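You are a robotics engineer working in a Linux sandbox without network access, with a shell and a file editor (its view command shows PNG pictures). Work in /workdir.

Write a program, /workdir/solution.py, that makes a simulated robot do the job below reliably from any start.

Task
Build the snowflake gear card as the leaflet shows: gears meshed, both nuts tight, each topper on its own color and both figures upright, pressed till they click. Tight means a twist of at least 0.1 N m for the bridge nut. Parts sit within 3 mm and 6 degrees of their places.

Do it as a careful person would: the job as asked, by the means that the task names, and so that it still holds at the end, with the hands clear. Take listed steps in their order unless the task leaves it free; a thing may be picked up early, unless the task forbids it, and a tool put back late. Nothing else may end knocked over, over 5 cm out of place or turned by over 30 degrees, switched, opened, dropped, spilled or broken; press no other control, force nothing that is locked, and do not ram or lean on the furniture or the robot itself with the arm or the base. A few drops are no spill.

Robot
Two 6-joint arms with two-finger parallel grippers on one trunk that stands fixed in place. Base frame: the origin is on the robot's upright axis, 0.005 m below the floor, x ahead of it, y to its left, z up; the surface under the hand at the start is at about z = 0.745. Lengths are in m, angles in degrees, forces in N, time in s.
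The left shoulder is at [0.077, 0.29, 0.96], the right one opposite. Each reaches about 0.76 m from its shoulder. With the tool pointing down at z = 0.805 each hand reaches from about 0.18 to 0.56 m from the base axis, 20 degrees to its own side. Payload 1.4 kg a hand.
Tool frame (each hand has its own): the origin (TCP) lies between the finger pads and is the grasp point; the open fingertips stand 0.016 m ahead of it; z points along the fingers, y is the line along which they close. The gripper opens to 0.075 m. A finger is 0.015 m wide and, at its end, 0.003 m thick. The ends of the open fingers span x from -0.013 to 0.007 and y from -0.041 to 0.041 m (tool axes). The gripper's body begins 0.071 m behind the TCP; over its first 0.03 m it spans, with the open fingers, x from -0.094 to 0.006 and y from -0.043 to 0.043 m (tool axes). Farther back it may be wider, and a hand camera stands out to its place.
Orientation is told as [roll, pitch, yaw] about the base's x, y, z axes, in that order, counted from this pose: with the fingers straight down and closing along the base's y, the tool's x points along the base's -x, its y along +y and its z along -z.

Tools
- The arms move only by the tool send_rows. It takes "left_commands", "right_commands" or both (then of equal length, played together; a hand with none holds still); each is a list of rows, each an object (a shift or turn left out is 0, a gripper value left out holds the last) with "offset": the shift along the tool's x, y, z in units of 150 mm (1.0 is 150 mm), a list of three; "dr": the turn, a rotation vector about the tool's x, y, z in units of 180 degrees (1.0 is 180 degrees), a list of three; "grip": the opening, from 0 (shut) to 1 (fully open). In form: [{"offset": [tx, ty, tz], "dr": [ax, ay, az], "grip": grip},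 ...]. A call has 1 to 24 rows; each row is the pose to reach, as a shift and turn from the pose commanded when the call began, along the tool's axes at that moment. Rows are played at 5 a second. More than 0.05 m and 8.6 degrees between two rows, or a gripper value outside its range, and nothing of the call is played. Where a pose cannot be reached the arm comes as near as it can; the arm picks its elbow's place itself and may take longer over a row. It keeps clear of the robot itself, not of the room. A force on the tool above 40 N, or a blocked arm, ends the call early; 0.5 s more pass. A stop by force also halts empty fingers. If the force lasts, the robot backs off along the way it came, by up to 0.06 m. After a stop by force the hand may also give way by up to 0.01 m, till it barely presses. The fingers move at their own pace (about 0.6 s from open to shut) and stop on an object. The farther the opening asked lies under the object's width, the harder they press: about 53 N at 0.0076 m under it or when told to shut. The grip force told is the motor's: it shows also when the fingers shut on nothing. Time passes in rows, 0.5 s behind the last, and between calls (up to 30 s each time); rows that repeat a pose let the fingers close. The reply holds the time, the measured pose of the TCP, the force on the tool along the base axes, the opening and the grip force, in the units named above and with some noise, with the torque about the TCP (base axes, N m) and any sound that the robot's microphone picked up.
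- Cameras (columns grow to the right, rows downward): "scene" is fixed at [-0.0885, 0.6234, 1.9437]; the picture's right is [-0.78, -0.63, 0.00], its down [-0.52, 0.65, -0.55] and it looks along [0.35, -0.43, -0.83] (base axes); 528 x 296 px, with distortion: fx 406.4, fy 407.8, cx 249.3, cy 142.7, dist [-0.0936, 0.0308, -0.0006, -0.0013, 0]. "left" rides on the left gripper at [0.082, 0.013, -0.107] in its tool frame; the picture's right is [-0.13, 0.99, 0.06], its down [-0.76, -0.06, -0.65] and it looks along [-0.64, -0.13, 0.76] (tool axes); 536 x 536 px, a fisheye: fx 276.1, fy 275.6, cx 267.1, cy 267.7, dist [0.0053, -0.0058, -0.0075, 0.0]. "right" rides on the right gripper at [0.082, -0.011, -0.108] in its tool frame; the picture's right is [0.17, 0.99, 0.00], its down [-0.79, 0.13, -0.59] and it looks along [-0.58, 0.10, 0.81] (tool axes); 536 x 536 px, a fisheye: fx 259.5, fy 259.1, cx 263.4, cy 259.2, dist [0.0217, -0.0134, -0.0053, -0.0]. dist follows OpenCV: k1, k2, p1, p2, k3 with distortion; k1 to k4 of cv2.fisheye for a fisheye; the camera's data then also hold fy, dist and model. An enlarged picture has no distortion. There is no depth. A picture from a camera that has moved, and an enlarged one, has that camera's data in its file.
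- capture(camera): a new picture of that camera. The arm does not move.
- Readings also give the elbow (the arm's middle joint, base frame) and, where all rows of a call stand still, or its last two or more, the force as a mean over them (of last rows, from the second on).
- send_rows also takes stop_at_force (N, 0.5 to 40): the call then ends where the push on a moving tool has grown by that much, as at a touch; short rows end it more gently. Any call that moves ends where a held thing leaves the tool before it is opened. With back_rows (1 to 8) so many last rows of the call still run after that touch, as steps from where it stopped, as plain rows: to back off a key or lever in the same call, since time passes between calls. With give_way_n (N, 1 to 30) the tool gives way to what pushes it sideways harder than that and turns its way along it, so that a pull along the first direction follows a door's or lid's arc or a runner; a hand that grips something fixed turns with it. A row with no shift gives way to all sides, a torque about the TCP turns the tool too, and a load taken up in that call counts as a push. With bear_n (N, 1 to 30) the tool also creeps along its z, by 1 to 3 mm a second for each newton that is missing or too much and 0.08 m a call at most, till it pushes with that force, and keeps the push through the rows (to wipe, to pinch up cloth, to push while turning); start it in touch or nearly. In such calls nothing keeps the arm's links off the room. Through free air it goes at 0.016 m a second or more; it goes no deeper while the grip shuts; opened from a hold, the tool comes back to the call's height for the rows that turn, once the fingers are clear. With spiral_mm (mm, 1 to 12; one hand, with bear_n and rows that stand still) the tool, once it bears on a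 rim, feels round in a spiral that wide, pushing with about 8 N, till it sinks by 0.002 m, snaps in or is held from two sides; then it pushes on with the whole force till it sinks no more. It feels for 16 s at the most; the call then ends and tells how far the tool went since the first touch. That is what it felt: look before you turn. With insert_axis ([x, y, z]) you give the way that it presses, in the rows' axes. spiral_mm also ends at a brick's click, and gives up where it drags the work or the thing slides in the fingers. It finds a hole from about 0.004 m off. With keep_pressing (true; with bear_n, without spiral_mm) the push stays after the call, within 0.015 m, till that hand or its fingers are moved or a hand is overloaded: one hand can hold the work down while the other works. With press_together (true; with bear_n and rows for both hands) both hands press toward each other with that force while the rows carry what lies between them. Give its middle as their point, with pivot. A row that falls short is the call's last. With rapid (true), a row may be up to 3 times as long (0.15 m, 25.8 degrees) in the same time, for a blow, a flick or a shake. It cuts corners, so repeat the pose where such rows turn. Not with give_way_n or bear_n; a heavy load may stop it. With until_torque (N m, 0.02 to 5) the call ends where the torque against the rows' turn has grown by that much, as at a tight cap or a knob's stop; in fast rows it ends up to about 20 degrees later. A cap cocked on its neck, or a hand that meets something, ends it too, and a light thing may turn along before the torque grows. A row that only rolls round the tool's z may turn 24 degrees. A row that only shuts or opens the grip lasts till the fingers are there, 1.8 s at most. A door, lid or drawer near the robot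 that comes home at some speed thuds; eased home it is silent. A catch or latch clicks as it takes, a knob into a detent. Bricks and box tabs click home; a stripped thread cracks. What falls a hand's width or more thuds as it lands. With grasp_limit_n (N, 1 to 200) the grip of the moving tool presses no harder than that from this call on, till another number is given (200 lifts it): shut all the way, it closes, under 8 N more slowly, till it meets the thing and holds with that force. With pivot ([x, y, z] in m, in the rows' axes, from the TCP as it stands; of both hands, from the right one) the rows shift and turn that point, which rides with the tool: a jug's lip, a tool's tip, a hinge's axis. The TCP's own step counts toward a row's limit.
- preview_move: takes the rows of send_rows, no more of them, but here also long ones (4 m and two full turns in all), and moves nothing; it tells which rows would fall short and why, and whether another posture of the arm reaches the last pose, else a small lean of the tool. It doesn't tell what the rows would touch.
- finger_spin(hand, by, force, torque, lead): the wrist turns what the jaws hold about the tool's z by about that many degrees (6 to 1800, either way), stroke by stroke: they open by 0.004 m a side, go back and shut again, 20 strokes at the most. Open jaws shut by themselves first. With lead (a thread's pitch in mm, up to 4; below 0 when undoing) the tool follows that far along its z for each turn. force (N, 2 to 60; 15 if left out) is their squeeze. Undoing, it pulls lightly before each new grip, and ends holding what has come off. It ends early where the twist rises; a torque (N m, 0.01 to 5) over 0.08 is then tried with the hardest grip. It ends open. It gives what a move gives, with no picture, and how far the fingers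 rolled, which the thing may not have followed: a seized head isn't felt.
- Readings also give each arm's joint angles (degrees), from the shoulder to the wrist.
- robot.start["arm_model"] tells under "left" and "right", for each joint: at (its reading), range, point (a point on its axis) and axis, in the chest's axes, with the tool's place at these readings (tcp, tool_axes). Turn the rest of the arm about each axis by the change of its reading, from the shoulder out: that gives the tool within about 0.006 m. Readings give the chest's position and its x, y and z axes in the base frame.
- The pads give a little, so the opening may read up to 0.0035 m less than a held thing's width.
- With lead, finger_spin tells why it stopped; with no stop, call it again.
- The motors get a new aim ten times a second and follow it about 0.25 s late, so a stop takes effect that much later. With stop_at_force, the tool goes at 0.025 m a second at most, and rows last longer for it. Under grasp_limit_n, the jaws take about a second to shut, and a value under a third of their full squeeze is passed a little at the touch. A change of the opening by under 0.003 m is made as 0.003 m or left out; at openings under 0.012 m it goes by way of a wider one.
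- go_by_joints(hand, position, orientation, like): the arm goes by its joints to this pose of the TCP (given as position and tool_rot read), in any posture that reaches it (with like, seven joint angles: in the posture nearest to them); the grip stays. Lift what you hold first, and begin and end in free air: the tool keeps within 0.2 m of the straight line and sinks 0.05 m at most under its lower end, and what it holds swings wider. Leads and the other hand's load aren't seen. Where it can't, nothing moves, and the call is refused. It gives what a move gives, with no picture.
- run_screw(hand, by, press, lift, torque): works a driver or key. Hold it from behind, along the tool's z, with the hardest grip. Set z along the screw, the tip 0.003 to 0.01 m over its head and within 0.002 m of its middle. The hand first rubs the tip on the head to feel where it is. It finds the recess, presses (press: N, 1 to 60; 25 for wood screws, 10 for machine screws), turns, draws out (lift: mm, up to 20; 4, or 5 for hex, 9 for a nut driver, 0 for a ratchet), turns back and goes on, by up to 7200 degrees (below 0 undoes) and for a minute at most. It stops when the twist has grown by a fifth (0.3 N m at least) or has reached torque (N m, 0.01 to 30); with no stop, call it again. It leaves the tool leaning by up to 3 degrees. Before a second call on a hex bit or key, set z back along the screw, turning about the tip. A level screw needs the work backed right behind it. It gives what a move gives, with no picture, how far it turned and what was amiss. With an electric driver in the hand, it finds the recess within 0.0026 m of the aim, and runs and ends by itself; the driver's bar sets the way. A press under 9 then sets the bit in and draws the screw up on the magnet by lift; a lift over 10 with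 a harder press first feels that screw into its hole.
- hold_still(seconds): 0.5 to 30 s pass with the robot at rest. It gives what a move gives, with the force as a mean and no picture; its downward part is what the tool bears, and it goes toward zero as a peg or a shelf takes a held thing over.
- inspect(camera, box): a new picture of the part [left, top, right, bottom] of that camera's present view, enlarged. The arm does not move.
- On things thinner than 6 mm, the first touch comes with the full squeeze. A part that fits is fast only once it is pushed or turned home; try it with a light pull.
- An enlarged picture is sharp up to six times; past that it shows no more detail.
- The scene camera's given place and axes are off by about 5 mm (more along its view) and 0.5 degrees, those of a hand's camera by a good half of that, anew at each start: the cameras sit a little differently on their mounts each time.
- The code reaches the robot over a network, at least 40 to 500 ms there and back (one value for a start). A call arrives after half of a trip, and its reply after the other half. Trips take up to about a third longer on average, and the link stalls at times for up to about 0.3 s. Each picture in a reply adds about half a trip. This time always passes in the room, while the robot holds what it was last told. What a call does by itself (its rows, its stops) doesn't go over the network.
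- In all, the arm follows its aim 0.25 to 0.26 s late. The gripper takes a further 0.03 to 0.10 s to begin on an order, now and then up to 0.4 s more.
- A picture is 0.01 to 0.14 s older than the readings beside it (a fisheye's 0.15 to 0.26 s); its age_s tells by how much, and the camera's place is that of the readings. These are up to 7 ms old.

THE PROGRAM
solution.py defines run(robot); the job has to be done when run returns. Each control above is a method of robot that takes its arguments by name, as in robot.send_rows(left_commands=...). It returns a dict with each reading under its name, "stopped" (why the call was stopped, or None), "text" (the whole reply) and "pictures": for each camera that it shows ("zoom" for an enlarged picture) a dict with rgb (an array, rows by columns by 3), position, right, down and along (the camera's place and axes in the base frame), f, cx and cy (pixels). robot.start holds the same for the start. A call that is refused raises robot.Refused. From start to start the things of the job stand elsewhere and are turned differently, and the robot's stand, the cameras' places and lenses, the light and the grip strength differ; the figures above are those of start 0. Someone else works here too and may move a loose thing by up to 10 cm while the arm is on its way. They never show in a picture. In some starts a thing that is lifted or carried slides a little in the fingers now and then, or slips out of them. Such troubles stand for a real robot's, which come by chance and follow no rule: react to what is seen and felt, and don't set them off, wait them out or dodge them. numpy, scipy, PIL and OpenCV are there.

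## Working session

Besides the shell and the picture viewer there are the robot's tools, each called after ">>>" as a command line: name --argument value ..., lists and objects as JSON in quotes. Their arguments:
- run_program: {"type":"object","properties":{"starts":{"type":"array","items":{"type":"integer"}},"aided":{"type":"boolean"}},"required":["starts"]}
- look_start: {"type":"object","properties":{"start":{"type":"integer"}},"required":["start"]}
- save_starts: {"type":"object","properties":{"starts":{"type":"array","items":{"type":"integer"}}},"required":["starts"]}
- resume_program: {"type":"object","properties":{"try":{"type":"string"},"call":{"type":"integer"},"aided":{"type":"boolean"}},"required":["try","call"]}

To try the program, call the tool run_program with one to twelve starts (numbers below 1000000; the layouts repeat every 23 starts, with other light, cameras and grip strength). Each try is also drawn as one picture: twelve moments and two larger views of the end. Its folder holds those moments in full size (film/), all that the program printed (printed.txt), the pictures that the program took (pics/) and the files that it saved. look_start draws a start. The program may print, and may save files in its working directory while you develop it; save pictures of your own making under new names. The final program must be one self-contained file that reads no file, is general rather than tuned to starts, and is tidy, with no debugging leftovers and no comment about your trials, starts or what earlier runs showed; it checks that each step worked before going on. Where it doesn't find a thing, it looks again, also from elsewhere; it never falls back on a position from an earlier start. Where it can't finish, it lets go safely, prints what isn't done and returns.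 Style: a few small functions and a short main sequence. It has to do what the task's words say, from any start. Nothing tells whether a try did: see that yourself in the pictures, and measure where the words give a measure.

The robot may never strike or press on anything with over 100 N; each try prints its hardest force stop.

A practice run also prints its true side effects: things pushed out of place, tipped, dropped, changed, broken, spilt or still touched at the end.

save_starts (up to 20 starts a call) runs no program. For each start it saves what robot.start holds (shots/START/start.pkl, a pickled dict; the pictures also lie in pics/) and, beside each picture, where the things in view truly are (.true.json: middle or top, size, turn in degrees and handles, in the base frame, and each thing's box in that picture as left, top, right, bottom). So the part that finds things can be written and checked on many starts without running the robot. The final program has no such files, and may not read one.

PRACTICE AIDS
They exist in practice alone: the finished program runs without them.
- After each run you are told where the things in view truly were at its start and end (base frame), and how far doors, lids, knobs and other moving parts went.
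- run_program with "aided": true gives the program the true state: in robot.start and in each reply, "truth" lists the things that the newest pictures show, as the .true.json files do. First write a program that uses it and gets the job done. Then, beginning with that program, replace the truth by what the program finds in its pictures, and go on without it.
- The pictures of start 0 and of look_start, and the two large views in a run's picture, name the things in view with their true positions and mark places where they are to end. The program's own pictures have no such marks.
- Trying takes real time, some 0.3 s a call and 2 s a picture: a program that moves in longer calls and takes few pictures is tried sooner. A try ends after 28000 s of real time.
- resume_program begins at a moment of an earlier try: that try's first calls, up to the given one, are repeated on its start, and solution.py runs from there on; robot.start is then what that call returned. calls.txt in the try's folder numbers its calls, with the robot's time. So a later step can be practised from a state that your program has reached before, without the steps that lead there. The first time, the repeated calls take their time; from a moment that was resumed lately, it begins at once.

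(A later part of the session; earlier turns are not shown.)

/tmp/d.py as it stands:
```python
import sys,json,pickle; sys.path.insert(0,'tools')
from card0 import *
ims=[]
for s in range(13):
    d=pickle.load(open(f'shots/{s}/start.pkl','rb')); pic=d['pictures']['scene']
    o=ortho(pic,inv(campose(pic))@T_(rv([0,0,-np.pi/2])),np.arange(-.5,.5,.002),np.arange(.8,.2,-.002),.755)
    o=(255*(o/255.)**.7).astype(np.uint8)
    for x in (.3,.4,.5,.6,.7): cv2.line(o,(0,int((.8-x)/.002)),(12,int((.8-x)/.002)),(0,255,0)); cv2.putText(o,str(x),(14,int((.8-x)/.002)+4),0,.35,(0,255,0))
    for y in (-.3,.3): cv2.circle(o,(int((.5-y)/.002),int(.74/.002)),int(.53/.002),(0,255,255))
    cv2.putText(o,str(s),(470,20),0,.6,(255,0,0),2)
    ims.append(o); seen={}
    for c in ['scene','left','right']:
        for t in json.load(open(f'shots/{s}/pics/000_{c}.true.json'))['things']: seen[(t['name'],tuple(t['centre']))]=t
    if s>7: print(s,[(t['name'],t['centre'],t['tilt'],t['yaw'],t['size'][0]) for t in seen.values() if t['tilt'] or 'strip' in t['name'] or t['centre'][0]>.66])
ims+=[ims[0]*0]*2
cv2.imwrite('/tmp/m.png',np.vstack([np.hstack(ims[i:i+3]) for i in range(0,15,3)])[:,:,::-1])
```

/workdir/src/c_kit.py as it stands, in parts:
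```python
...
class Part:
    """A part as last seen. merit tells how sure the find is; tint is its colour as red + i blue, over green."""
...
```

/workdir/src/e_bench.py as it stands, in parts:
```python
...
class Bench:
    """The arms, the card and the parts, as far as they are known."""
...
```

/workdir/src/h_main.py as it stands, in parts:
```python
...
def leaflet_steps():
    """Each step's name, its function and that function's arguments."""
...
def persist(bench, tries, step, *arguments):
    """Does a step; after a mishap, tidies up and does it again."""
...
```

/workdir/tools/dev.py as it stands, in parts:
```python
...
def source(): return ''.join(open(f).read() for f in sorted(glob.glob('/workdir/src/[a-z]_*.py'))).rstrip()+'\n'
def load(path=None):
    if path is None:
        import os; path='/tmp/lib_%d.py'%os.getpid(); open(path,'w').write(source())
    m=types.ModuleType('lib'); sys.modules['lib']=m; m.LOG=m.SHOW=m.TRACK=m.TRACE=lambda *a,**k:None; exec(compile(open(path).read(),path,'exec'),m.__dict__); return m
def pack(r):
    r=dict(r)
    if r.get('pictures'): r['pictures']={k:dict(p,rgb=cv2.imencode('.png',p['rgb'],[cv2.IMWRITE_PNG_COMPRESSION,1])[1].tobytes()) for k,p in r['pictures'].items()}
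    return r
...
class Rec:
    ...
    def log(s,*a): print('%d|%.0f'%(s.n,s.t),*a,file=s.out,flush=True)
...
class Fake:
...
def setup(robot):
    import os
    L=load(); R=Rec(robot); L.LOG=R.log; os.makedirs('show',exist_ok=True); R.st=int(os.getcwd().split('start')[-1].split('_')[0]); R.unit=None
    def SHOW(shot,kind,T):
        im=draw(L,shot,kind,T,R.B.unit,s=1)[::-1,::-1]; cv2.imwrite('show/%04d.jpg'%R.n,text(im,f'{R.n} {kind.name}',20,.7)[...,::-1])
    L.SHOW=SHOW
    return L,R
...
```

```bash
cd /workdir/tools && ls && cat dev.py last.sh ed.py show.py; cat /tmp/p2.py; ls ../runs ../shots
```

```text
__pycache__
card0.py
dev.py
ed.py
kin.py
last.sh
mont.py
param.py
show.py
vis0.py
import sys,pickle,glob,types,cv2,time,traceback,numpy as np
cv2.setNumThreads(1)
np.set_printoptions(suppress=True,linewidth=220,precision=2)
def source(): return ''.join(open(f).read() for f in sorted(glob.glob('/workdir/src/[a-z]_*.py'))).rstrip()+'\n'
def load(path=None):
    if path is None:
        import os; path='/tmp/lib_%d.py'%os.getpid(); open(path,'w').write(source())
    m=types.ModuleType('lib'); sys.modules['lib']=m; m.LOG=m.SHOW=m.TRACK=m.TRACE=lambda *a,**k:None; exec(compile(open(path).read(),path,'exec'),m.__dict__); return m
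def pack(r):
    r=dict(r)
    if r.get('pictures'): r['pictures']={k:dict(p,rgb=cv2.imencode('.png',p['rgb'],[cv2.IMWRITE_PNG_COMPRESSION,1])[1].tobytes()) for k,p in r['pictures'].items()}
    return r
def unpack(r):
    r=dict(r)
    if r.get('pictures'): r['pictures']={k:dict(p,rgb=cv2.imdecode(np.frombuffer(p['rgb'],np.uint8),1)) for k,p in r['pictures'].items()}
    return r
class Rec:
    def __init__(s,robot):
        s.robot=robot; s.start=robot.start; s.Refused=robot.Refused; s.f=open('rec.pkl','wb'); s.n=0; s.tag=None; s.t=0
        pickle.dump(('start',{},pack(robot.start),None),s.f); s.out=open('log.txt','w')
    def log(s,*a): print('%d|%.0f'%(s.n,s.t),*a,file=s.out,flush=True)
    def __getattr__(s,name):
        def call(**kw):
            s.n+=1
            try: r=getattr(s.robot,name)(**kw)
            except s.Refused as e:
                pickle.dump((name,kw,{'refused':str(e)},s.tag),s.f); s.log('REFUSED',name,e); raise
            s.t=r.get('time_s',s.t)
            pickle.dump((name,kw,pack(r),s.tag),s.f); s.f.flush()
            if name not in('preview_move','capture','inspect'):
                for l in r['text'].split('\n'):
                    if not l.startswith(('left_','right_','time_s','chest','left joints allow','right joints allow')): s.log('TEXT',l)
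            return r
        return call
def records(run):
    f=open(f'/workdir/runs/{run}/rec.pkl','rb')
    while 1:
        try: yield pickle.load(f)
        except (EOFError,pickle.UnpicklingError): return
class Fake:
    class Refused(Exception): pass
    def __init__(s,start): s.start=unpack(start)
def shots(L,run,want=lambda tag:True):
    """yield (n, tag, arm, shot or None, reply)"""
    it=records(run); robot=Fake(next(it)[2]); arms={h:L.Arm(robot,h) for h in('left','right')}
    for n,(name,kw,r,tag) in enumerate(it,1):
        h=kw.get('camera') or kw.get('hand') or ('left' if 'left_commands' in kw else 'right')
        if h not in arms: continue
        a=arms[h]
        if h+'_position' in r: a.read(r)
        if r.get('pictures') and want(tag): yield n,tag,a,a.shot(list(unpack(r)['pictures'].values())[0]),r
def draw(L,shot,shape,pose,unit,img=None,s=2,col=(0,255,0),mask=True):
    if img is None: img=cv2.resize(shot.rgb,None,fx=s,fy=s,interpolation=cv2.INTER_CUBIC)
    S=shape.seen_from(np.linalg.inv(pose)[:3,3]/unit); px=shot.project(L.apply(pose,S[:,:3]*unit))
    for p in px[shot.shows(px)|(not mask)]: cv2.circle(img,tuple(int(v) for v in np.clip((p+.5)*s-.5,-1e4,1e4)*8),6,col,-1,cv2.LINE_AA,3)
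    return img
def sheet(ims,cols,path='/tmp/m.png',size=None):
    ims=[np.clip(i,0,255).astype(np.uint8) for i in ims]
    if size: ims=[cv2.resize(i,(size,int(size*i.shape[0]/i.shape[1])),interpolation=cv2.INTER_AREA) for i in ims]
    h=max(i.shape[0] for i in ims); w=max(i.shape[1] for i in ims); M=np.zeros((h*((len(ims)+cols-1)//cols),w*cols,3),np.uint8)
    for k,i in enumerate(ims): M[k//cols*h:k//cols*h+i.shape[0],k%cols*w:k%cols*w+i.shape[1]]=i if i.ndim==3 else i[...,None]
    cv2.imwrite(path,M[...,::-1])
def text(img,t,y=14,sc=.5):
    img=np.ascontiguousarray(img); cv2.putText(img,str(t),(2,y),0,sc,(0,0,0),3,cv2.LINE_AA); cv2.putText(img,str(t),(2,y),0,sc,(255,255,0),1,cv2.LINE_AA); return img
def calshots(L,run,want):
    cal=pickle.load(open(f'/workdir/runs/{run}/cal.pkl','rb')); out=[]
    for n,tag,a,shot,r in shots(L,run,want):
        setcal(a,cal); out.append((tag,shot,r.get('truth')))
    return cal,out
def setcal(a,cal):
    for k,v in zip(('errors','mount','drift','fade'),cal['arms'][a.name]): setattr(a,k,v)
def getcal(arms): return {a.name:(a.errors,a.mount,a.drift,a.fade) for a in arms}
def truth(st):
    import json; out=[]
    ls=[json.load(open(f)) for f in glob.glob(f'/workdir/shots/{st}/pics/*.true.json')]
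    ls+=[r.get('truth') or [] for _,_,r,_ in records(f'014_start{st}')]
    for l in ls:
        if isinstance(l,dict): l=l.get('things') or l.get('truth') or []
        for t in l:
            if 'centre' in t and not any(o['name']==t['name'] and np.linalg.norm(np.subtract(o['centre'],t['centre']))<.004 for o in out): out.append(t)
    return out
def kindname(n): return next((k for k in('topper','spacer','nut','strip','mug') if k in n),'gingerbread man' if 'ginger' in n else n)
def bench(L,st,robot=None):
    run=f'014_start{st}'; cal=pickle.load(open(f'/workdir/runs/{run}/cal.pkl','rb'))
    B=L.Bench(robot or Fake(next(records(run))[2])); B.card=cal['card']; B.unit=cal['unit']
    for a in B.arms: setcal(a,cal)
    B.board,B.leaflet,P=pickle.load(open(f'/workdir/runs/{run}/map.pkl','rb')); K={k.name:k for k in L.KINDS}
    for n,pose,m,t in P:
        p=L.Part(K[n],pose@L.frame(L.X*2.6*B.unit*(n=='mug'))); p.merit,p.tint=m,t; B.loose.append(p)
    return B
def setup(robot):
    import os
    L=load(); R=Rec(robot); L.LOG=R.log; os.makedirs('show',exist_ok=True); R.st=int(os.getcwd().split('start')[-1].split('_')[0]); R.unit=None
    def SHOW(shot,kind,T):
        im=draw(L,shot,kind,T,R.B.unit,s=1)[::-1,::-1]; cv2.imwrite('show/%04d.jpg'%R.n,text(im,f'{R.n} {kind.name}',20,.7)[...,::-1])
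    L.SHOW=SHOW
    return L,R
def save_state(R,B,extra=None):
    P=lambda p:(p.kind.name,{k:v for k,v in p.__dict__.items() if k!='kind'})
    pickle.dump(dict(st=R.st,n=R.n,card=B.card,loose=[P(p) for p in B.loose],built=[(P(p),s) for p,s in B.built.items()],working=B.arms.index(B.working),extra=extra,
        arms=[{k:getattr(a,k) for k in('q','aim','slack','width')} for a in B.arms]),open('state_%d.pkl'%R.n,'wb')); R.log('STATE',R.n)
def load_state(L,R,path):
    S=pickle.load(open(path,'rb')); B=bench(L,S['st']); R.start=B.robot.start; B.robot=R; R.n=S['n']; K={k.name:k for k in L.KINDS}
    def P(x): p=L.Part(K[x[0]],None); p.__dict__.update(x[1]); return p
    for a,d in zip(B.arms,S['arms']): a.robot=R; a.__dict__.update(d)
    B.card=S['card']; B.loose=[P(x) for x in S['loose']]; B.built={P(x):s for x,s in S['built']}; B.working=B.arms[S['working']]; R.B=B
    return B,S['extra']
def pics(L,st,run,first=0):
    """calibrated shots of a (resumed) run by call number"""
    B=bench(L,st); arms={a.name:a for a in B.arms}; out={}; it=records(run); next(it)
    for n,(name,kw,r,tag) in enumerate(it,first+1):
        h=kw.get('camera') or kw.get('hand') or ('left' if 'left_commands' in kw else 'right')
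        if h not in arms: continue
        if h+'_position' in r: arms[h].read(r)
        if r.get('pictures'): out[n]=arms[h].shot(list(unpack(r)['pictures'].values())[0]); out[n].truth=r.get('truth')
    return B,out
#!/bin/bash
r=$(ls -td /workdir/runs/*/ | head -1); echo $r; grep -vE "${1:-NOTHING}" $r/log.txt | cut -c1-${W:-170} | sed 's/  */ /g' | head -${N:-150}
def sub(p,a,b):
    p='/workdir/'+p; s=open(p).read(); assert s.count(a)==1,(p,a,s.count(a)); open(p,'w').write(s.replace(a,b))
def cut(p,a,b,new):
    p='/workdir/'+p; s=open(p).read(); i=s.index(a); j=s.index(b,i) if b else len(s); open(p,'w').write(s[:i]+new+s[j:])
import sys,glob; sys.path.insert(0,'/workdir/tools')
from dev import *
run=sys.argv[1]; lo,hi=int(sys.argv[2]),int(sys.argv[3]); size=int(sys.argv[4]) if len(sys.argv)>4 else 300
F=[f for f in sorted(glob.glob(f'/workdir/runs/{run}/show/*.jpg')) if lo<=int(f[-8:-4])<=hi]
sheet([cv2.imread(f)[...,::-1] for f in F],min(len(F),1800//size),size=size); print(len(F))
import sys; sys.path.insert(0,'/workdir/tools')
from dev import *
L=load(); from lib import *
for st in map(int,sys.argv[1:]):
    B=bench(L,st); u=B.unit; t0=time.time(); o=[]; L.LOG=lambda *a:o.append(' '.join(map(str,a)))
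    def fp(bench,kind,spot,height=0,turn=0,colour=None):
        seat=frame(np.array([*spot,height])*u,Z*turn); goal=B.card@seat
        ps=[p for p in B.loose if p.kind is kind and p.colour==colour]
        if not ps: o.append('MISSING '+kind.name); return
        p=seek(B,kind,colour,goal); cov=[q.kind.name for r,q in neighbours(B,p,range(2,25,2)) if r<-1]
        c,a,g,w=best_grip(B,p,goal); t=time.time(); d,stop=best_stop(B,p,goal) if c>11 else (np.inf,None)
        if c>7 or cov: o.append('%s%s %.0f %s%d'%(colour or '',kind.name,c,a.name[0],round(np.arcsin(-g[2,0])/DEG))+(' relay %.0f (%.0fs) from %s'%(d,time.time()-t,p.pose[:2,3].round()) if c>11 else '')+(' UNDER %s'%cov if cov else ''))
        B.add(p,seat)
    L.fit_part=fp
    for name,f,*args in leaflet_steps():
        if f is tighten:
            arm=B.arms[args[0]]; nut=list(B.built)[-1]
            try:
                g,span=widest_stroke(B,arm,nut); holding_pose(B,arm.partner,np.vstack([apply(nut.pose@frame(turn=Z*t)@g,hand_points(arm,37)) for t in np.linspace(0,-span,13)]))
            except Trouble as e: o.append(str(e))
        else: f(B,*args)
    print(st,B.card[:2,3].round(),'%.0fs'%(time.time()-t0),' | '.join(o).replace(' PLAN',''),flush=True)
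../runs:
002_start0
003_start0
004_start0
005_start0
005_start1
005_start2
006_start0
006_start1
006_start2
007_start0
008_start0
012_start0
012_start1
012_start10
012_start11
012_start2
012_start3
012_start4
012_start6
012_start7
012_start8
013_start0
014_start0
014_start1
014_start10
014_start11
014_start12
014_start2
014_start3
014_start4
014_start5
014_start6
014_start7
014_start8
014_start9
015_start5
016_start12
017_start12
018_start12
019_start12
020_start12
021_start12
023_start12
024_start12
025_start12
026_start12
027_start12
028_start12
029_start12
030_start12

../shots:
0
1
10
11
12
2
3
4
5
6
7
8
9
```

```bash
cd /workdir && cat >> tools/dev.py <<'EOF'

# ---- full runs
def dump(R,B,step):
    P=lambda p:(p.kind.name,{k:v for k,v in p.__dict__.items() if k!='kind'})
    pickle.dump(dict(st=R.st,n=R.n,step=step,start=pack(B.robot.start),bench={k:v for k,v in B.__dict__.items() if k not in('robot','arms','working','loose','built','load')},loose=[P(p) for p in B.loose],built=[(P(p),s) for p,s in B.built.items()],
        working=B.working and B.working.name,arms=[{k:v for k,v in a.__dict__.items() if k not in('robot','partner')} for a in B.arms]),open('state_%d.pkl'%R.n,'wb'))
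def undump(L,path,R=None):
    S=pickle.load(open(path,'rb')); F=Fake(S['start']); B=L.Bench(F); K={k.name:k for k in L.KINDS}
    if R: R.start=F.start; R.n=S['n']; R.B=B; B.robot=R
    def P(x): p=L.Part(K[x[0]],None); p.__dict__.update(x[1]); return p
    for a,d in zip(B.arms,S['arms']): a.robot=B.robot; a.__dict__.update(d)
    B.__dict__.update(S['bench']); B.loose=[P(x) for x in S['loose']]; B.built={P(x):s for x,s in S['built']}; B.working=next((a for a in B.arms if a.name==S['working']),None)
    return B,S['step']
def full(robot,state=None,upto=None,patch=None):
    L,R=setup(robot); L.TRACE=lambda:' < '.join('%s:%d'%(f.name,f.lineno) for f in traceback.extract_tb(sys.exc_info()[2])[::-1])+' '+str(sys.exc_info()[1])
    open('lib.py','w').write(source()); tf=open('follow.pkl','wb'); cur={}
    def TRACK(arm,path=None,lead=None):
        if path is not None: cur.update(q0=arm.q,aim0=arm.aim,path=np.array(path),lead=lead)
        else: pickle.dump(dict(cur,n=R.n,arm=arm.name,q=arm.q,aim=arm.aim,by=[f.name for f in traceback.extract_stack()[-5:-2]]),tf); tf.flush()
    L.TRACK=TRACK; steps=L.leaflet_steps(); first=0; persist=L.persist
    if state:
        B,first=undump(L,state,R); L.calibrate=lambda b:None; survey=L.survey
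        def skip(b): L.survey=survey
        L.survey=skip
    else: R.B=B=L.Bench(R)
    L.Bench=lambda r:B; L.leaflet_steps=lambda:steps[first:upto]; k=[first]
    def P(bench,tries,step,*a):
        if step is not L.calibrate: dump(R,B,k[0]); R.log('=== STEP',k[0],steps[k[0]][0],'cpu %.0f'%time.process_time()); k[0]+=1
        return persist(bench,tries,step,*a)
    L.persist=P
    if patch: patch(L,R,B)
    try: L.run(R)
    except Exception: R.log(traceback.format_exc()); print(traceback.format_exc()[-600:])
    R.log('END')
EOF
cat > solution.py <<'EOF'
import sys; sys.path.insert(0,'/workdir/tools')
from dev import *
def run(robot): full(robot)
EOF
cp solution.py /tmp/sol_full.py; df -h /workdir /tmp | cat; du -sh runs
```

```text
Filesystem      Size  Used Avail Use% Mounted on
/dev/vda        252G  3.3G   78G   5% /
/dev/vda        252G  3.3G   78G   5% /
1.3G	runs
```

>>> run_program --starts '[12]'

```text
start 12: the program ran to its end; ended at 2536 s after 1179 calls; force stops 0; side effects: none; picture: runs/031_start12/film.png
truly, at the start (base frame, m): red gear middle [0.304, 0.059, 0.765], turned -157.0 degrees; green gear middle [0.326, 0.273, 0.764], turned -24.0 degrees; yellow gear middle [0.236, 0.202, 0.763], turned -141.0 degrees; blue gear middle [0.534, 0.209, 0.765], turned 113.0 degrees; pink gear middle [0.509, 0.147, 0.765], turned -130.0 degrees; teal gear middle [0.356, 0.194, 0.765], turned -130.0 degrees; steel spacer middle [0.399, 0.247, 0.759], turned 81.0 degrees; steel spacer middle [0.325, -0.073, 0.759], turned 178.0 degrees; white bridge strip middle [0.258, -0.144, 0.763], turned -90.0 degrees; red snowflake topper middle [0.327, -0.252, 0.764], turned -32.0 degrees; green snowflake topper middle [0.532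, -0.262, 0.759], turned 132.0 degrees; yellow snowflake topper middle [0.522, -0.317, 0.759], turned -114.0 degrees; blue snowflake topper middle [0.525, -0.057, 0.759], turned -155.0 degrees; pink snowflake topper middle [0.198, -0.363, 0.753], turned -104.0 degrees; teal snowflake topper middle [0.544, -0.098, 0.759], turned -72.0 degrees; bridge nut middle [0.272, -0.389, 0.759], turned 85.0 degrees
truly, at the end (base frame, m): red gear middle [0.473, -0.017, 0.771], turned 166.0 degrees; green gear middle [0.454, -0.048, 0.771], turned -118.0 degrees; yellow gear middle [0.466, -0.083, 0.771], turned -173.0 degrees; blue gear middle [0.446, -0.117, 0.771], turned 64.0 degrees; pink gear middle [0.457, -0.155, 0.771], turned -153.0 degrees; teal gear middle [0.438, -0.186, 0.771], turned -168.0 degrees; white bridge strip middle [0.455, -0.102, 0.773], turned -97.0 degrees; red snowflake topper middle [0.328, -0.253, 0.764], turned -32.0 degrees; green snowflake topper middle [0.532, -0.262, 0.759], turned 132.0 degrees; yellow snowflake topper middle [0.522, -0.318, 0.759], turned -114.0 degrees; blue snowflake topper middle [0.526, -0.058, 0.759], turned -155.0 degrees; pink snowflake topper middle [0.198, -0.363, 0.753], turned -104.0 degrees; teal snowflake topper middle [0.438, -0.186, 0.784], turned -127.0 degrees; bridge nut middle [0.47, 0.023, 0.781], turned -164.0 degrees; bridge nut middle [0.441, -0.227, 0.781], turned 20.0 degrees; gingerbread figure middle [0.361, -0.423, 0.758], turned 124.0 degrees
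Stopped: the part is not where it was. Not done: pink topper, blue topper, yellow topper, green topper, red topper, gingerbread man, mug.
```

View /workdir/runs/031_start12/film.png

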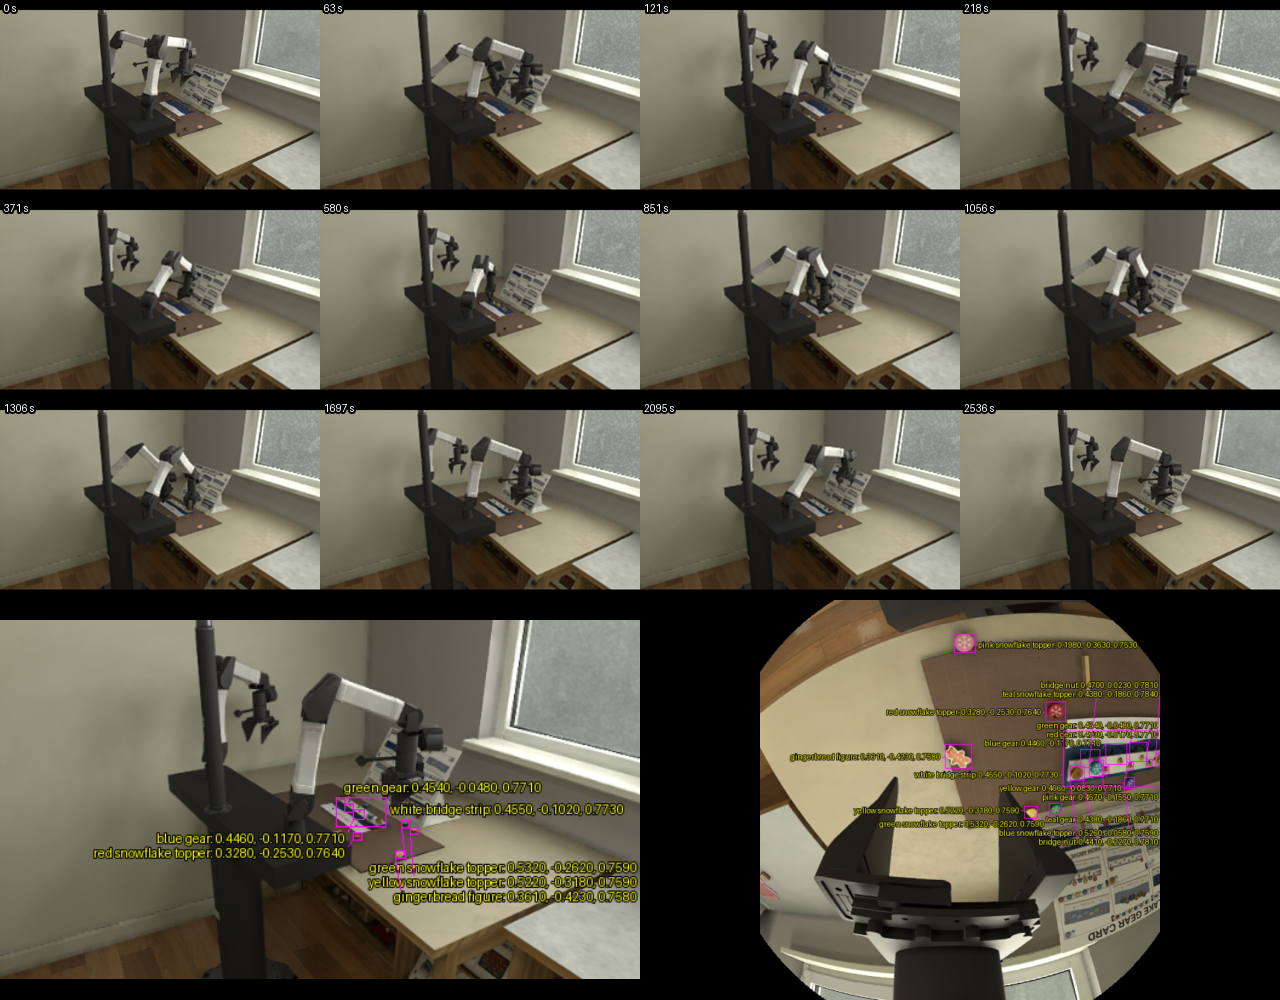

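```bash
cd /workdir && N=400 W=200 tools/last.sh '   at |  card |  lower|  track|  seen|  nut |TEXT'
```

```text
/workdir/runs/031_start12/
56|132 CALIBRATED 1.2778052709061278 [432.05 -92.39 764.72] 24 [0.55 1.06 1.24]
107|223 SURVEY [] {} ['yellow', 'green', 'pink', 'red', 'blue', 'teal']
107|223 === STEP 0 red gear cpu 24
110|249 WAY red gear 1.0 inf
110|249 PICK red gear None 1.0 right lean 15 [309.23 57.04 759.96]
117|270 gripped 10.6 of 11.9 [-0.49 0.7 0.86]
119|272 carry 0.3
126|284 ON after 0
128|285 FREE True [-0.28 0.29 0.16] [ 0.06 -0.03 -0. ]
129|288 === STEP 1 green gear cpu 25
133|299 WAY green gear 1.2 inf
133|299 PICK green gear None 1.2 left lean 20 [330.6 272.34 759.49]
138|311 gripped 10.6 of 11.9 [-0.28 0.45 -0.72]
140|313 carry 0.4
148|329 ON after 0
150|330 FREE True [ 0.47 -0.11 0.1 ] [ 0.11 -0.07 -0.04]
151|333 === STEP 2 yellow gear cpu 26
153|338 WAY yellow gear 4.8 inf
153|338 PICK yellow gear None 4.8 right lean -10 [244.62 201.49 758.73]
161|363 gripped 10.4 of 11.9 [-0.32 -0.26 0.08]
163|365 carry 0.5
170|379 ON after 0
172|380 FREE True [ 0.19 0.21 -0.33] [-0.07 0.23 -1.65]
173|383 === STEP 3 blue gear cpu 27
176|393 WAY blue gear 2.4 inf
176|393 PICK blue gear None 2.4 left lean 30 [537.47 211.55 757.75]
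181|403 gripped 10.4 of 11.9 [-0.36 -0.75 0.22]
183|405 carry 0.5
190|418 ON after 0
192|420 FREE True [0.47 0.39 0.71] [ 0.02 -0.2 -0.08]
193|423 === STEP 4 pink gear cpu 28
195|427 WAY pink gear 3.9 inf
195|427 PICK pink gear None 3.9 left lean 35 [513.84 148.86 757.39]
200|437 gripped 10.4 of 11.9 [-0.45 -0.39 0.77]
202|439 carry 0.7
209|452 ON after 0
211|453 FREE True [-0.27 -0.04 0.37] [-0. -0.17 0.14]
212|456 === STEP 5 teal gear cpu 29
214|461 WAY teal gear 2.2 inf
214|461 PICK teal gear None 2.2 right lean 25 [360.1 195.01 759.44]
221|482 gripped 10.4 of 11.9 [-1.05 0.34 -0.44]
223|484 carry 0.1
231|499 ON after 0
233|500 FREE True [0.06 0.46 0.14] [ 0.06 0.03 -0.18]
234|503 === STEP 6 left spacer cpu 30
236|506 WAY spacer 0.9 inf
236|506 PICK spacer None 0.9 right lean 15 [328.12 -73.55 760.45]
241|516 gripped 13.9 of 15.8 [-0.62 0.08 -0.59]
243|518 carry 0.8
270|580 ON after 4
272|581 FREE True [-0.09 -0.43 -0.34] [ 0.02 0.1 -0.05]
273|584 === STEP 7 right spacer cpu 32
277|596 WAY spacer 5.2 inf
277|596 PICK spacer None 5.2 right lean 40 [402.75 249.5 759.39]
284|617 gripped 13.7 of 15.8 [-0.57 -1.13 -0.84]
286|619 carry 0.5
294|637 ON after 0
296|638 FREE True [-0.04 0.34 0.47] [ 0.1 -0.01 0.27]
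297|640 === STEP 8 bridge strip cpu 33
299|644 WAY strip 1.1 inf
299|644 PICK strip None 1.1 right lean 10 [ 262.04 -143.57 766.88]
304|657 gripped 40.3 of 41.5 [-1.18 -0.8 -0.36]
306|659 carry 0.5
313|672 ON after 0
315|673 FREE True [-0.15 0.11 -0.39] [-0.86 -0.03 0.01]
316|676 === STEP 9 left nut cpu 37
319|684 WAY nut 1.8 inf
319|684 PICK nut None 1.8 right lean 15 [ 272.96 -390.52 759.67]
324|695 gripped 22.2 of 23.8 [-0.61 0.85 -0.4 ]
326|697 carry 1.4
334|713 ON after 0
336|714 FREE True [0.55 1.43 7.06] [ 0.16 -0.13 -0.01]
337|717 === STEP 10 tightening the left nut cpu 38
337|717 STROKE PLAN 6.4 lean 10 span 180
337|717 HOLD PLAN 6.2 [115. -43.89 15.47] room 83
487|1110 === STEP 11 right nut cpu 42
489|1113 WAY nut 16.8 17.2
489|1113 PICK nut None 16.8 right lean -45 [ 200.73 -422.24 758.42]
494|1125 gripped 22.4 of 23.8 [-0.97 0.59 -0.39]
496|1127 TROUBLE 7 look:1148 < pick:1208 < fit_part:1401 < persist:1461 the part is not in the hand as it should be
496|1127 carry 1.1
502|1141 FREE True [ 1.64 -1.23 0.62] [ 0.07 0.23 -0.24]
516|1174 WAY nut 1.2 inf
516|1174 PICK nut None 1.2 right lean 10 [ 307.67 -384.21 759.65]
521|1185 gripped 22.4 of 23.8 [-0.12 0.08 -1. ]
523|1187 carry 1.4
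531|1204 ON after 0
533|1205 FREE True [-1.02 -1.39 7.67] [-0.08 -0.08 0.05]
534|1208 === STEP 12 tightening the right nut cpu 47
534|1208 STROKE PLAN 5.5 lean 10 span 180
534|1208 HOLD PLAN 6.7 [-115.86 -45.37 15.81] room 75
682|1592 === STEP 13 teal topper cpu 51
685|1599 WAY topper 0.8 inf
685|1599 PICK topper teal 0.8 right lean 15 [ 548.34 -100.08 758.25]
690|1610 gripped 24.9 of 26.7 [-1.03 -0.76 -1.41]
692|1612 carry 0.5
704|1635 ON after 1
705|1637 press 8 1
708|1640 FREE True [ 0.11 0.63 -0.41] [-0.33 0.48 0.07]
709|1643 === STEP 14 pink topper cpu 52
711|1648 WAY topper 5.3 inf
711|1648 PICK topper pink 5.3 right lean -10 [ 198.6 -363.37 753.94]
713|1651 TROUBLE 7 sight:1178 < pick:1196 < fit_part:1401 < persist:1461 the part is not where it was
773|1758 SURVEY [] {} ['green', 'pink', 'yellow', 'blue', 'red']
775|1769 WAY topper 5.3 inf
775|1769 PICK topper pink 5.3 right lean -10 [ 199.27 -363.69 753.99]
777|1772 TROUBLE 6 sight:1178 < pick:1196 < fit_part:1401 < persist:1461 the part is not where it was
837|1879 SURVEY [] {} ['yellow', 'green', 'pink', 'blue', 'red']
839|1890 WAY topper 5.2 inf
839|1890 PICK topper pink 5.2 right lean -10 [ 199.15 -364.16 754.19]
841|1893 TROUBLE 5 sight:1178 < pick:1196 < fit_part:1401 < persist:1461 the part is not where it was
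901|2000 SURVEY [] {} ['green', 'yellow', 'pink', 'blue', 'red']
903|2011 WAY topper 5.2 inf
903|2011 PICK topper pink 5.2 right lean -10 [ 199.34 -363.94 754.24]
905|2014 TROUBLE 4 sight:1178 < pick:1196 < fit_part:1401 < persist:1461 the part is not where it was
965|2121 SURVEY [] {} ['yellow', 'green', 'blue', 'pink', 'red']
967|2132 WAY topper 5.2 inf
967|2132 PICK topper pink 5.2 right lean -10 [ 199.38 -363.9 754.22]
969|2136 TROUBLE 3 sight:1178 < pick:1196 < fit_part:1401 < persist:1461 the part is not where it was
1029|2243 SURVEY [] {} ['green', 'yellow', 'pink', 'blue', 'red']
1031|2254 WAY topper 5.3 inf
1031|2254 PICK topper pink 5.3 right lean -10 [ 199.1 -364.25 754.17]
1033|2257 TROUBLE 2 sight:1178 < pick:1196 < fit_part:1401 < persist:1461 the part is not where it was
1093|2364 SURVEY [] {} ['yellow', 'green', 'pink', 'blue', 'red']
1095|2376 WAY topper 5.1 inf
1095|2376 PICK topper pink 5.1 right lean -10 [ 199.38 -363.79 754.6 ]
1097|2379 TROUBLE 1 sight:1178 < pick:1196 < fit_part:1401 < persist:1461 the part is not where it was
1157|2486 SURVEY [] {} ['yellow', 'pink', 'green', 'blue', 'red']
1159|2497 WAY topper 5.1 inf
1159|2497 PICK topper pink 5.1 right lean -10 [ 199.13 -364.01 754.45]
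1161|2500 TROUBLE 0 sight:1178 < pick:1196 < fit_part:1401 < persist:1461 the part is not where it was
1179|2536 END
```

```bash
cd /workdir/runs/031_start12 && ls -l --time-style=full-iso state_* log.txt lib.py film.png | awk '{print $7,$9}' | sort | cut -c1-8,19-; ls pics | wc -l; du -sh . pics rec.pkl; ls -l --time-style=full-iso show | awk '{print $7,$9}' | cut -c1-8,19- | sed -n '2,12p;70,100p' | paste - - - -; grep -E '^(71[0-9]|49[4-9])\|' log.txt | cut -c1-200; python ../../tools/show.py 031_start12 485 780 300
```

```text
00:00:00 film.png
15:18:22 lib.py
15:20:58 state_107.pkl
15:21:44 state_129.pkl
15:22:41 state_151.pkl
15:23:47 state_173.pkl
15:24:18 state_193.pkl
15:24:56 state_212.pkl
15:26:04 state_234.pkl
15:31:04 state_273.pkl
15:32:05 state_297.pkl
15:32:54 state_316.pkl
15:33:41 state_337.pkl
16:17:17 state_487.pkl
16:19:06 state_534.pkl
16:55:46 state_682.pkl
16:57:53 state_709.pkl
17:07:11 log.txt
838
298M	.
15:21:09 0110.jpg	15:21:17 0114.jpg	15:21:26 0119.jpg	15:21:31 0122.jpg
15:21:35 0125.jpg	15:21:43 0128.jpg	15:21:51 0133.jpg	15:21:54 0135.jpg
15:22:04 0140.jpg	15:22:13 0144.jpg	15:22:17 0147.jpg	16:17:43 0502.jpg
16:17:59 0516.jpg	16:18:03 0518.jpg	16:18:13 0523.jpg	16:18:18 0526.jpg
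16:18:21 0529.jpg	16:19:04 0533.jpg	16:55:50 0685.jpg	16:55:53 0687.jpg
16:56:05 0692.jpg	16:56:10 0695.jpg	16:56:13 0698.jpg	16:57:16 0703.jpg
16:57:52 0708.jpg	16:57:57 0711.jpg	16:57:59 0713.jpg	16:59:11 0775.jpg
16:59:14 0777.jpg	17:00:26 0839.jpg	17:00:28 0841.jpg	17:01:43 0903.jpg
17:01:46 0905.jpg	17:03:02 0967.jpg	17:03:04 0969.jpg	17:04:17 1031.jpg
17:04:19 1033.jpg	17:05:35 1095.jpg	17:05:37 1097.jpg	17:06:51 1159.jpg
17:06:54 1161.jpg			
494|1125   gripped 22.4 of 23.8 [-0.97  0.59 -0.39]
496|1127   track 0.39 5 [-1.9   0.99  4.57] [1.84 4.84 0.  ] tilt 27.3
496|1127 TROUBLE 7 look:1148 < pick:1208 < fit_part:1401 < persist:1461 the part is not in the hand as it should be
496|1127   carry 1.1
499|1135   track 0.73 5 [ 0.93 -0.65  0.1 ] [ 0.47 -0.02 -0.  ] tilt 0.8
499|1135   seen [ 1.36  1.98 23.24] [ 0.45 -0.71  0.73]
711|1648   track 0.83 3 [-1.06  2.42  1.96] [ 9.98 -0.27 -0.08] tilt 1.6
711|1648 WAY topper 5.3 inf
711|1648 PICK topper pink 5.3 right lean -10 [ 198.6  -363.37  753.94]
713|1651   track 0.07 3 [ 0.04 -0.64  2.05] [-1.03 -1.7   0.17] tilt 3.5
713|1651 TROUBLE 7 sight:1178 < pick:1196 < fit_part:1401 < persist:1461 the part is not where it was
22
```

View /tmp/m.png

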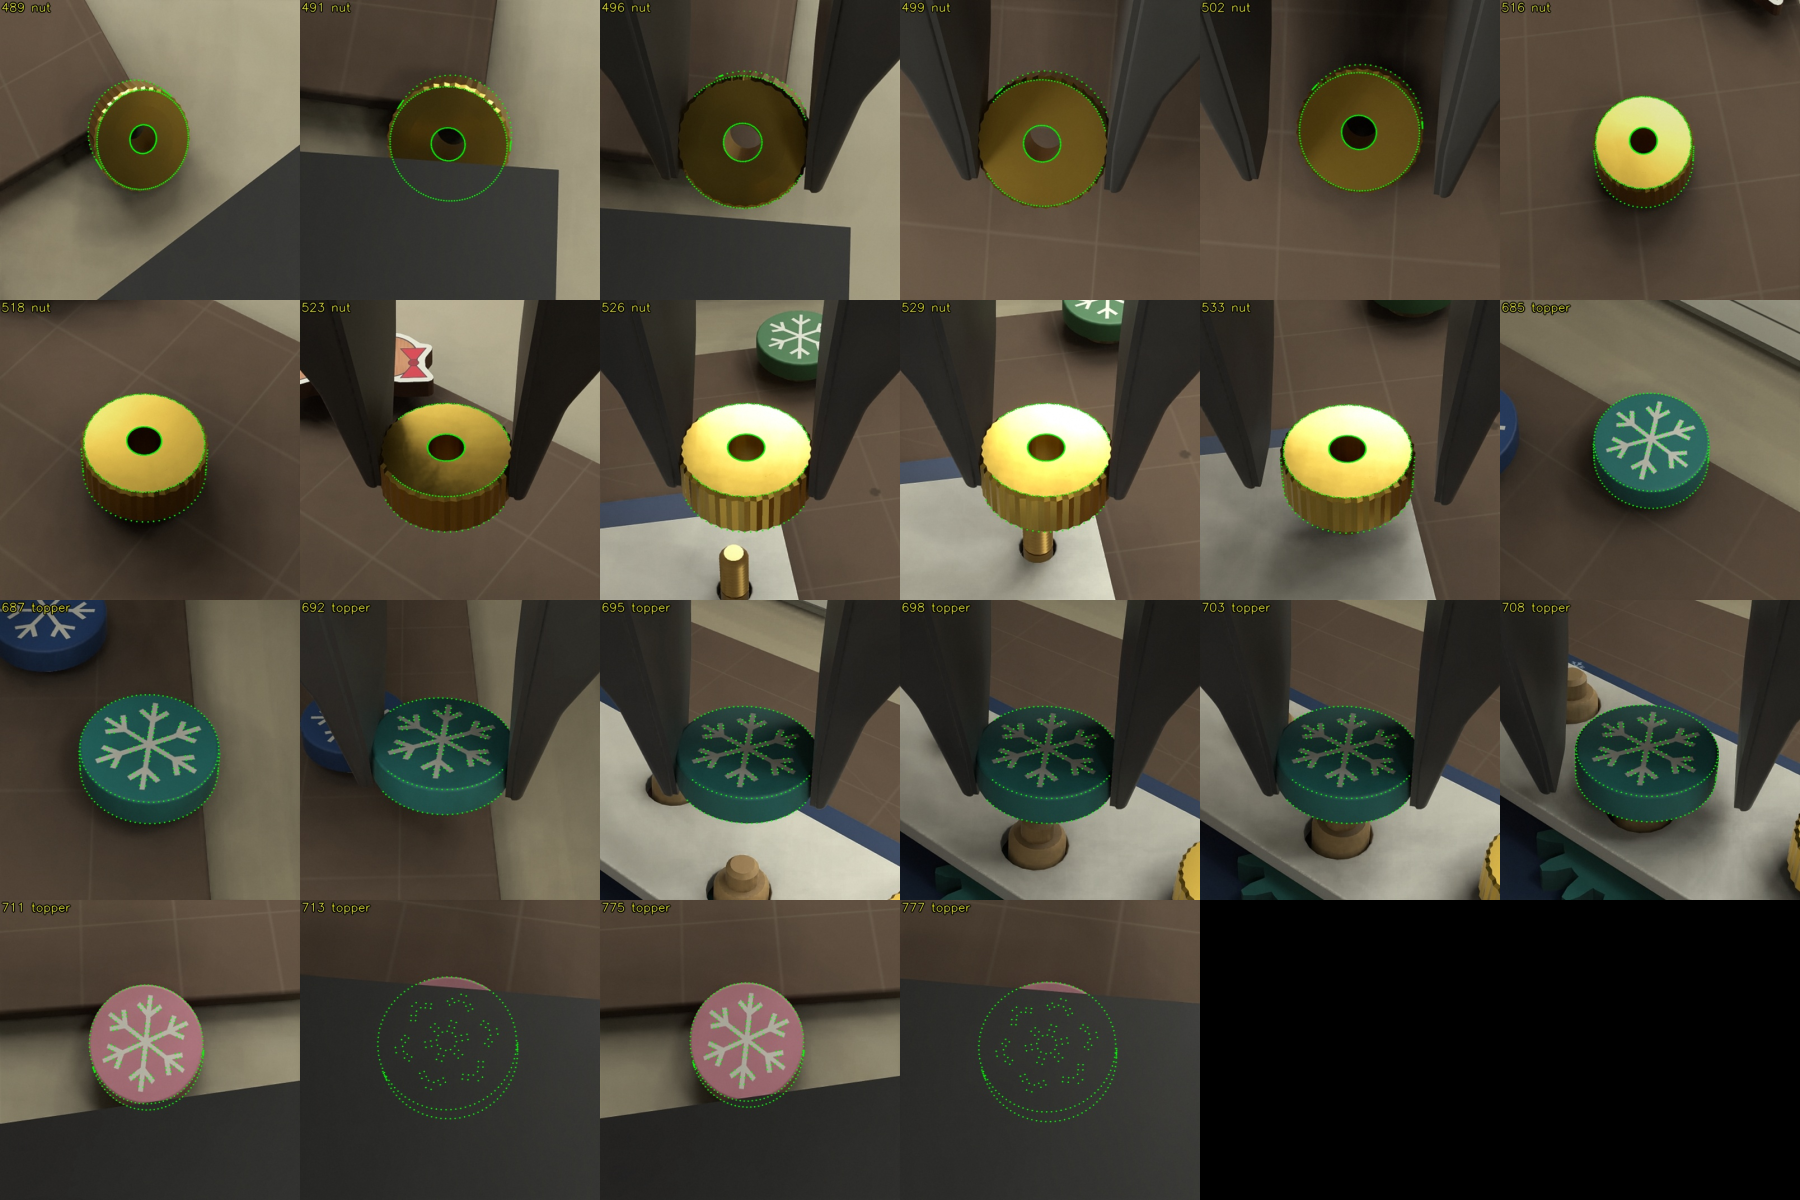

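```bash
cd /workdir/runs/031_start12 && awk -F'|' '$1>=337 && $1<=487' log.txt | sed 's/  */ /g' | cut -c1-130 | grep -v '^$' | head -120; sed -n '350,372p' calls.txt | cut -c1-120
```

```text
337|717 === STEP 10 tightening the left nut cpu 38
337|717 STROKE PLAN 6.4 lean 10 span 180
337|717 HOLD PLAN 6.2 [115. -43.89 15.47] room 83
339|721 card 0.73 [ 0.24 -0.64 -0.39] tilt 0.0
340|726 lower 40 [-0.77 0.04 0.31] bias [-0. -0. -1.]
344|735 card 0.90 [-0.93 -1.52 -0.41] tilt 0.1
345|739 lower 30 [0.75 1.12 0.61] bias [0 0 0]
346|739 card 0.89 [-1.07 0.28 0.23] tilt 0.1
347|739 nut 0.70 [0.33 0.25 7.39] [464.8 30.59]
348|741 at [ 0.58 -1.07 6.67] 0.01
351|752 at [ 1.28 -0.86 6.73] 0.01
354|764 at [ 1.17 -4.47 5.63] -0.02
355|764 card 0.89 [ 1.17 -1.27 0.31] tilt 0.0
356|764 nut 0.70 [0.32 0.23 6.94] [463.65 29.49]
357|766 at [0.14 1.1 6.7 ] -0.05
360|776 at [-0.13 0.62 7.05] 0.02
363|787 at [ 0.92 -3.33 5.2 ] -0.02
364|787 card 0.89 [ 0.11 0.03 -0.12] tilt 0.0
365|787 nut 0.71 [0.34 0.25 6.45] [464.07 29.26]
366|790 at [ 0.61 -0.49 6.6 ] -0.01
369|802 at [-0.8 1.29 6.78] 0.08
372|813 at [ 1.43 -4.51 5.28] -0.05
373|813 card 0.90 [-0.08 0.38 0.06] tilt 0.0
374|813 nut 0.74 [0.35 0.24 5.91] [464.92 29.19]
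375|815 at [-0.59 -2.12 6.68] 0.0
378|828 at [-0.74 0.35 6.49] 0.04
381|839 at [ 0.72 -3.99 4.25] -0.05
382|839 card 0.90 [-0.23 0. 0.04] tilt 0.0
383|839 nut 0.70 [0.33 0.22 5.39] [464.92 29.42]
384|841 at [0.62 0.9 5.82] 0.02
387|852 at [-0.24 0.69 6.47] 0.05
390|864 at [ 1.36 -3.97 4.32] -0.01
391|864 card 0.89 [-0.25 0.3 -0.37] tilt 0.0
392|864 nut 0.69 [0.34 0.24 4.94] [465.54 29.56]
393|866 at [0.87 0.3 5.26] 0.04
396|878 at [-0.1 -0.07 5.04] 0.05
399|890 at [ 1.75 -2.96 3.81] -0.01
400|890 card 0.90 [ 0.03 -0.35 0.14] tilt 0.1
401|890 nut 0.67 [0.37 0.26 4.49] [465.25 29.52]
402|892 at [ 0.21 -0.51 4.57] -0.02
405|902 at [-0.17 0.1 4.73] 0.08
408|913 at [ 0.91 -3.53 4.45] -0.02
409|913 card 0.89 [0.01 0.1 0.1 ] tilt 0.0
410|913 nut 0.66 [0.32 0.23 3.99] [465.46 29.49]
411|916 at [1.64 1.67 3.81] -0.03
414|927 at [-0.39 0.4 4.14] 0.05
417|938 at [ 1.19 -3.51 2.32] -0.01
418|938 card 0.89 [ 0.04 0.03 -0.05] tilt 0.0
419|938 nut 0.71 [0.33 0.22 3.44] [465.77 29.35]
420|940 at [0.47 0.71 5.36] -0.02
423|952 at [-0.53 -0.28 5.35] 0.05
426|963 at [ 1. -4.22 1.43] -0.05
427|963 card 0.90 [ 0.17 -0.44 0.01] tilt 0.0
428|963 nut 0.68 [0.34 0.23 2.93] [465.2 29.25]
429|966 at [2.63 3.11 4.34] 0.02
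432|977 at [-0.89 0.71 4.43] 0.05
435|988 at [ 1.58 -3.98 1.08] -0.01
436|988 card 0.90 [0.17 0.16 0.1 ] tilt 0.0
437|988 nut 0.68 [0.32 0.22 2.44] [465.53 29.01]
438|990 at [ 0.11 -0.8 0.57] 0.04
441|1000 at [-0.92 0.9 0.87] 0.06
444|1011 at [ 1.69 -4.3 0.38] -0.05
445|1011 card 0.90 [ 0.27 0.12 -0.16] tilt 0.0
446|1011 nut 0.73 [0.31 0.21 1.93] [465.86 28.67]
447|1014 at [ 1.16 -0.08 -0.84] 0.0
450|1024 at [-1.21 1.03 -0.52] 0.08
453|1035 at [ 1.82 -4.48 0.31] -0.05
454|1035 card 0.90 [0.06 0.21 0.22] tilt 0.1
455|1035 nut 0.72 [0.33 0.22 1.46] [466.23 28.54]
456|1037 at [ 0.65 -0.44 -0.23] 0.03
459|1049 at [-1.55 -1.38 0.85] 0.07
462|1060 at [ 0.97 -4.82 -0.54] 0.0
463|1060 card 0.89 [-0.44 -0.58 -0.04] tilt 0.0
464|1060 nut 0.68 [0.31 0.21 0.99] [465.22 29.18]
465|1063 at [ 0.94 -0.62 -0.19] 0.03
467|1073 TEXT stopped in row 24 (left hand): the torque grew by the amount asked; the commanded pose is now the measured one
471|1078 at [-2.07 0.48 -0.69] 0.0
472|1079 at [-1.84 -0.17 -0.36] 0.17
473|1080 at [-1.99 0.3 -0.74] 0.2
474|1082 at [-1.59 0.42 -0.63] 0.24
475|1083 at [-1.93 0.56 -0.38] 0.27
477|1084 card 0.97 [-1. 0.28 0.27] tilt 0.1
478|1084 nut 0.67 [-0.23 -0.17 0.67] [465.68 30.13]
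487|1110 === STEP 11 right nut cpu 42
350 751.5 s send_rows
351 752.5 s send_rows
352 753.7 s send_rows
353 759.4 s send_rows
354 763.6 s send_rows
355 763.9 s capture
356 764.4 s inspect
357 765.9 s send_rows
358 767.1 s send_rows
359 775.1 s send_rows
360 776.1 s send_rows
361 777.3 s send_rows
362 783.0 s send_rows
363 787.2 s send_rows
364 787.6 s capture
365 788.1 s inspect
366 789.5 s send_rows
367 790.8 s send_rows
368 800.4 s send_rows
369 801.7 s send_rows
370 802.9 s send_rows
371 808.6 s send_rows
372 812.8 s send_rows
```

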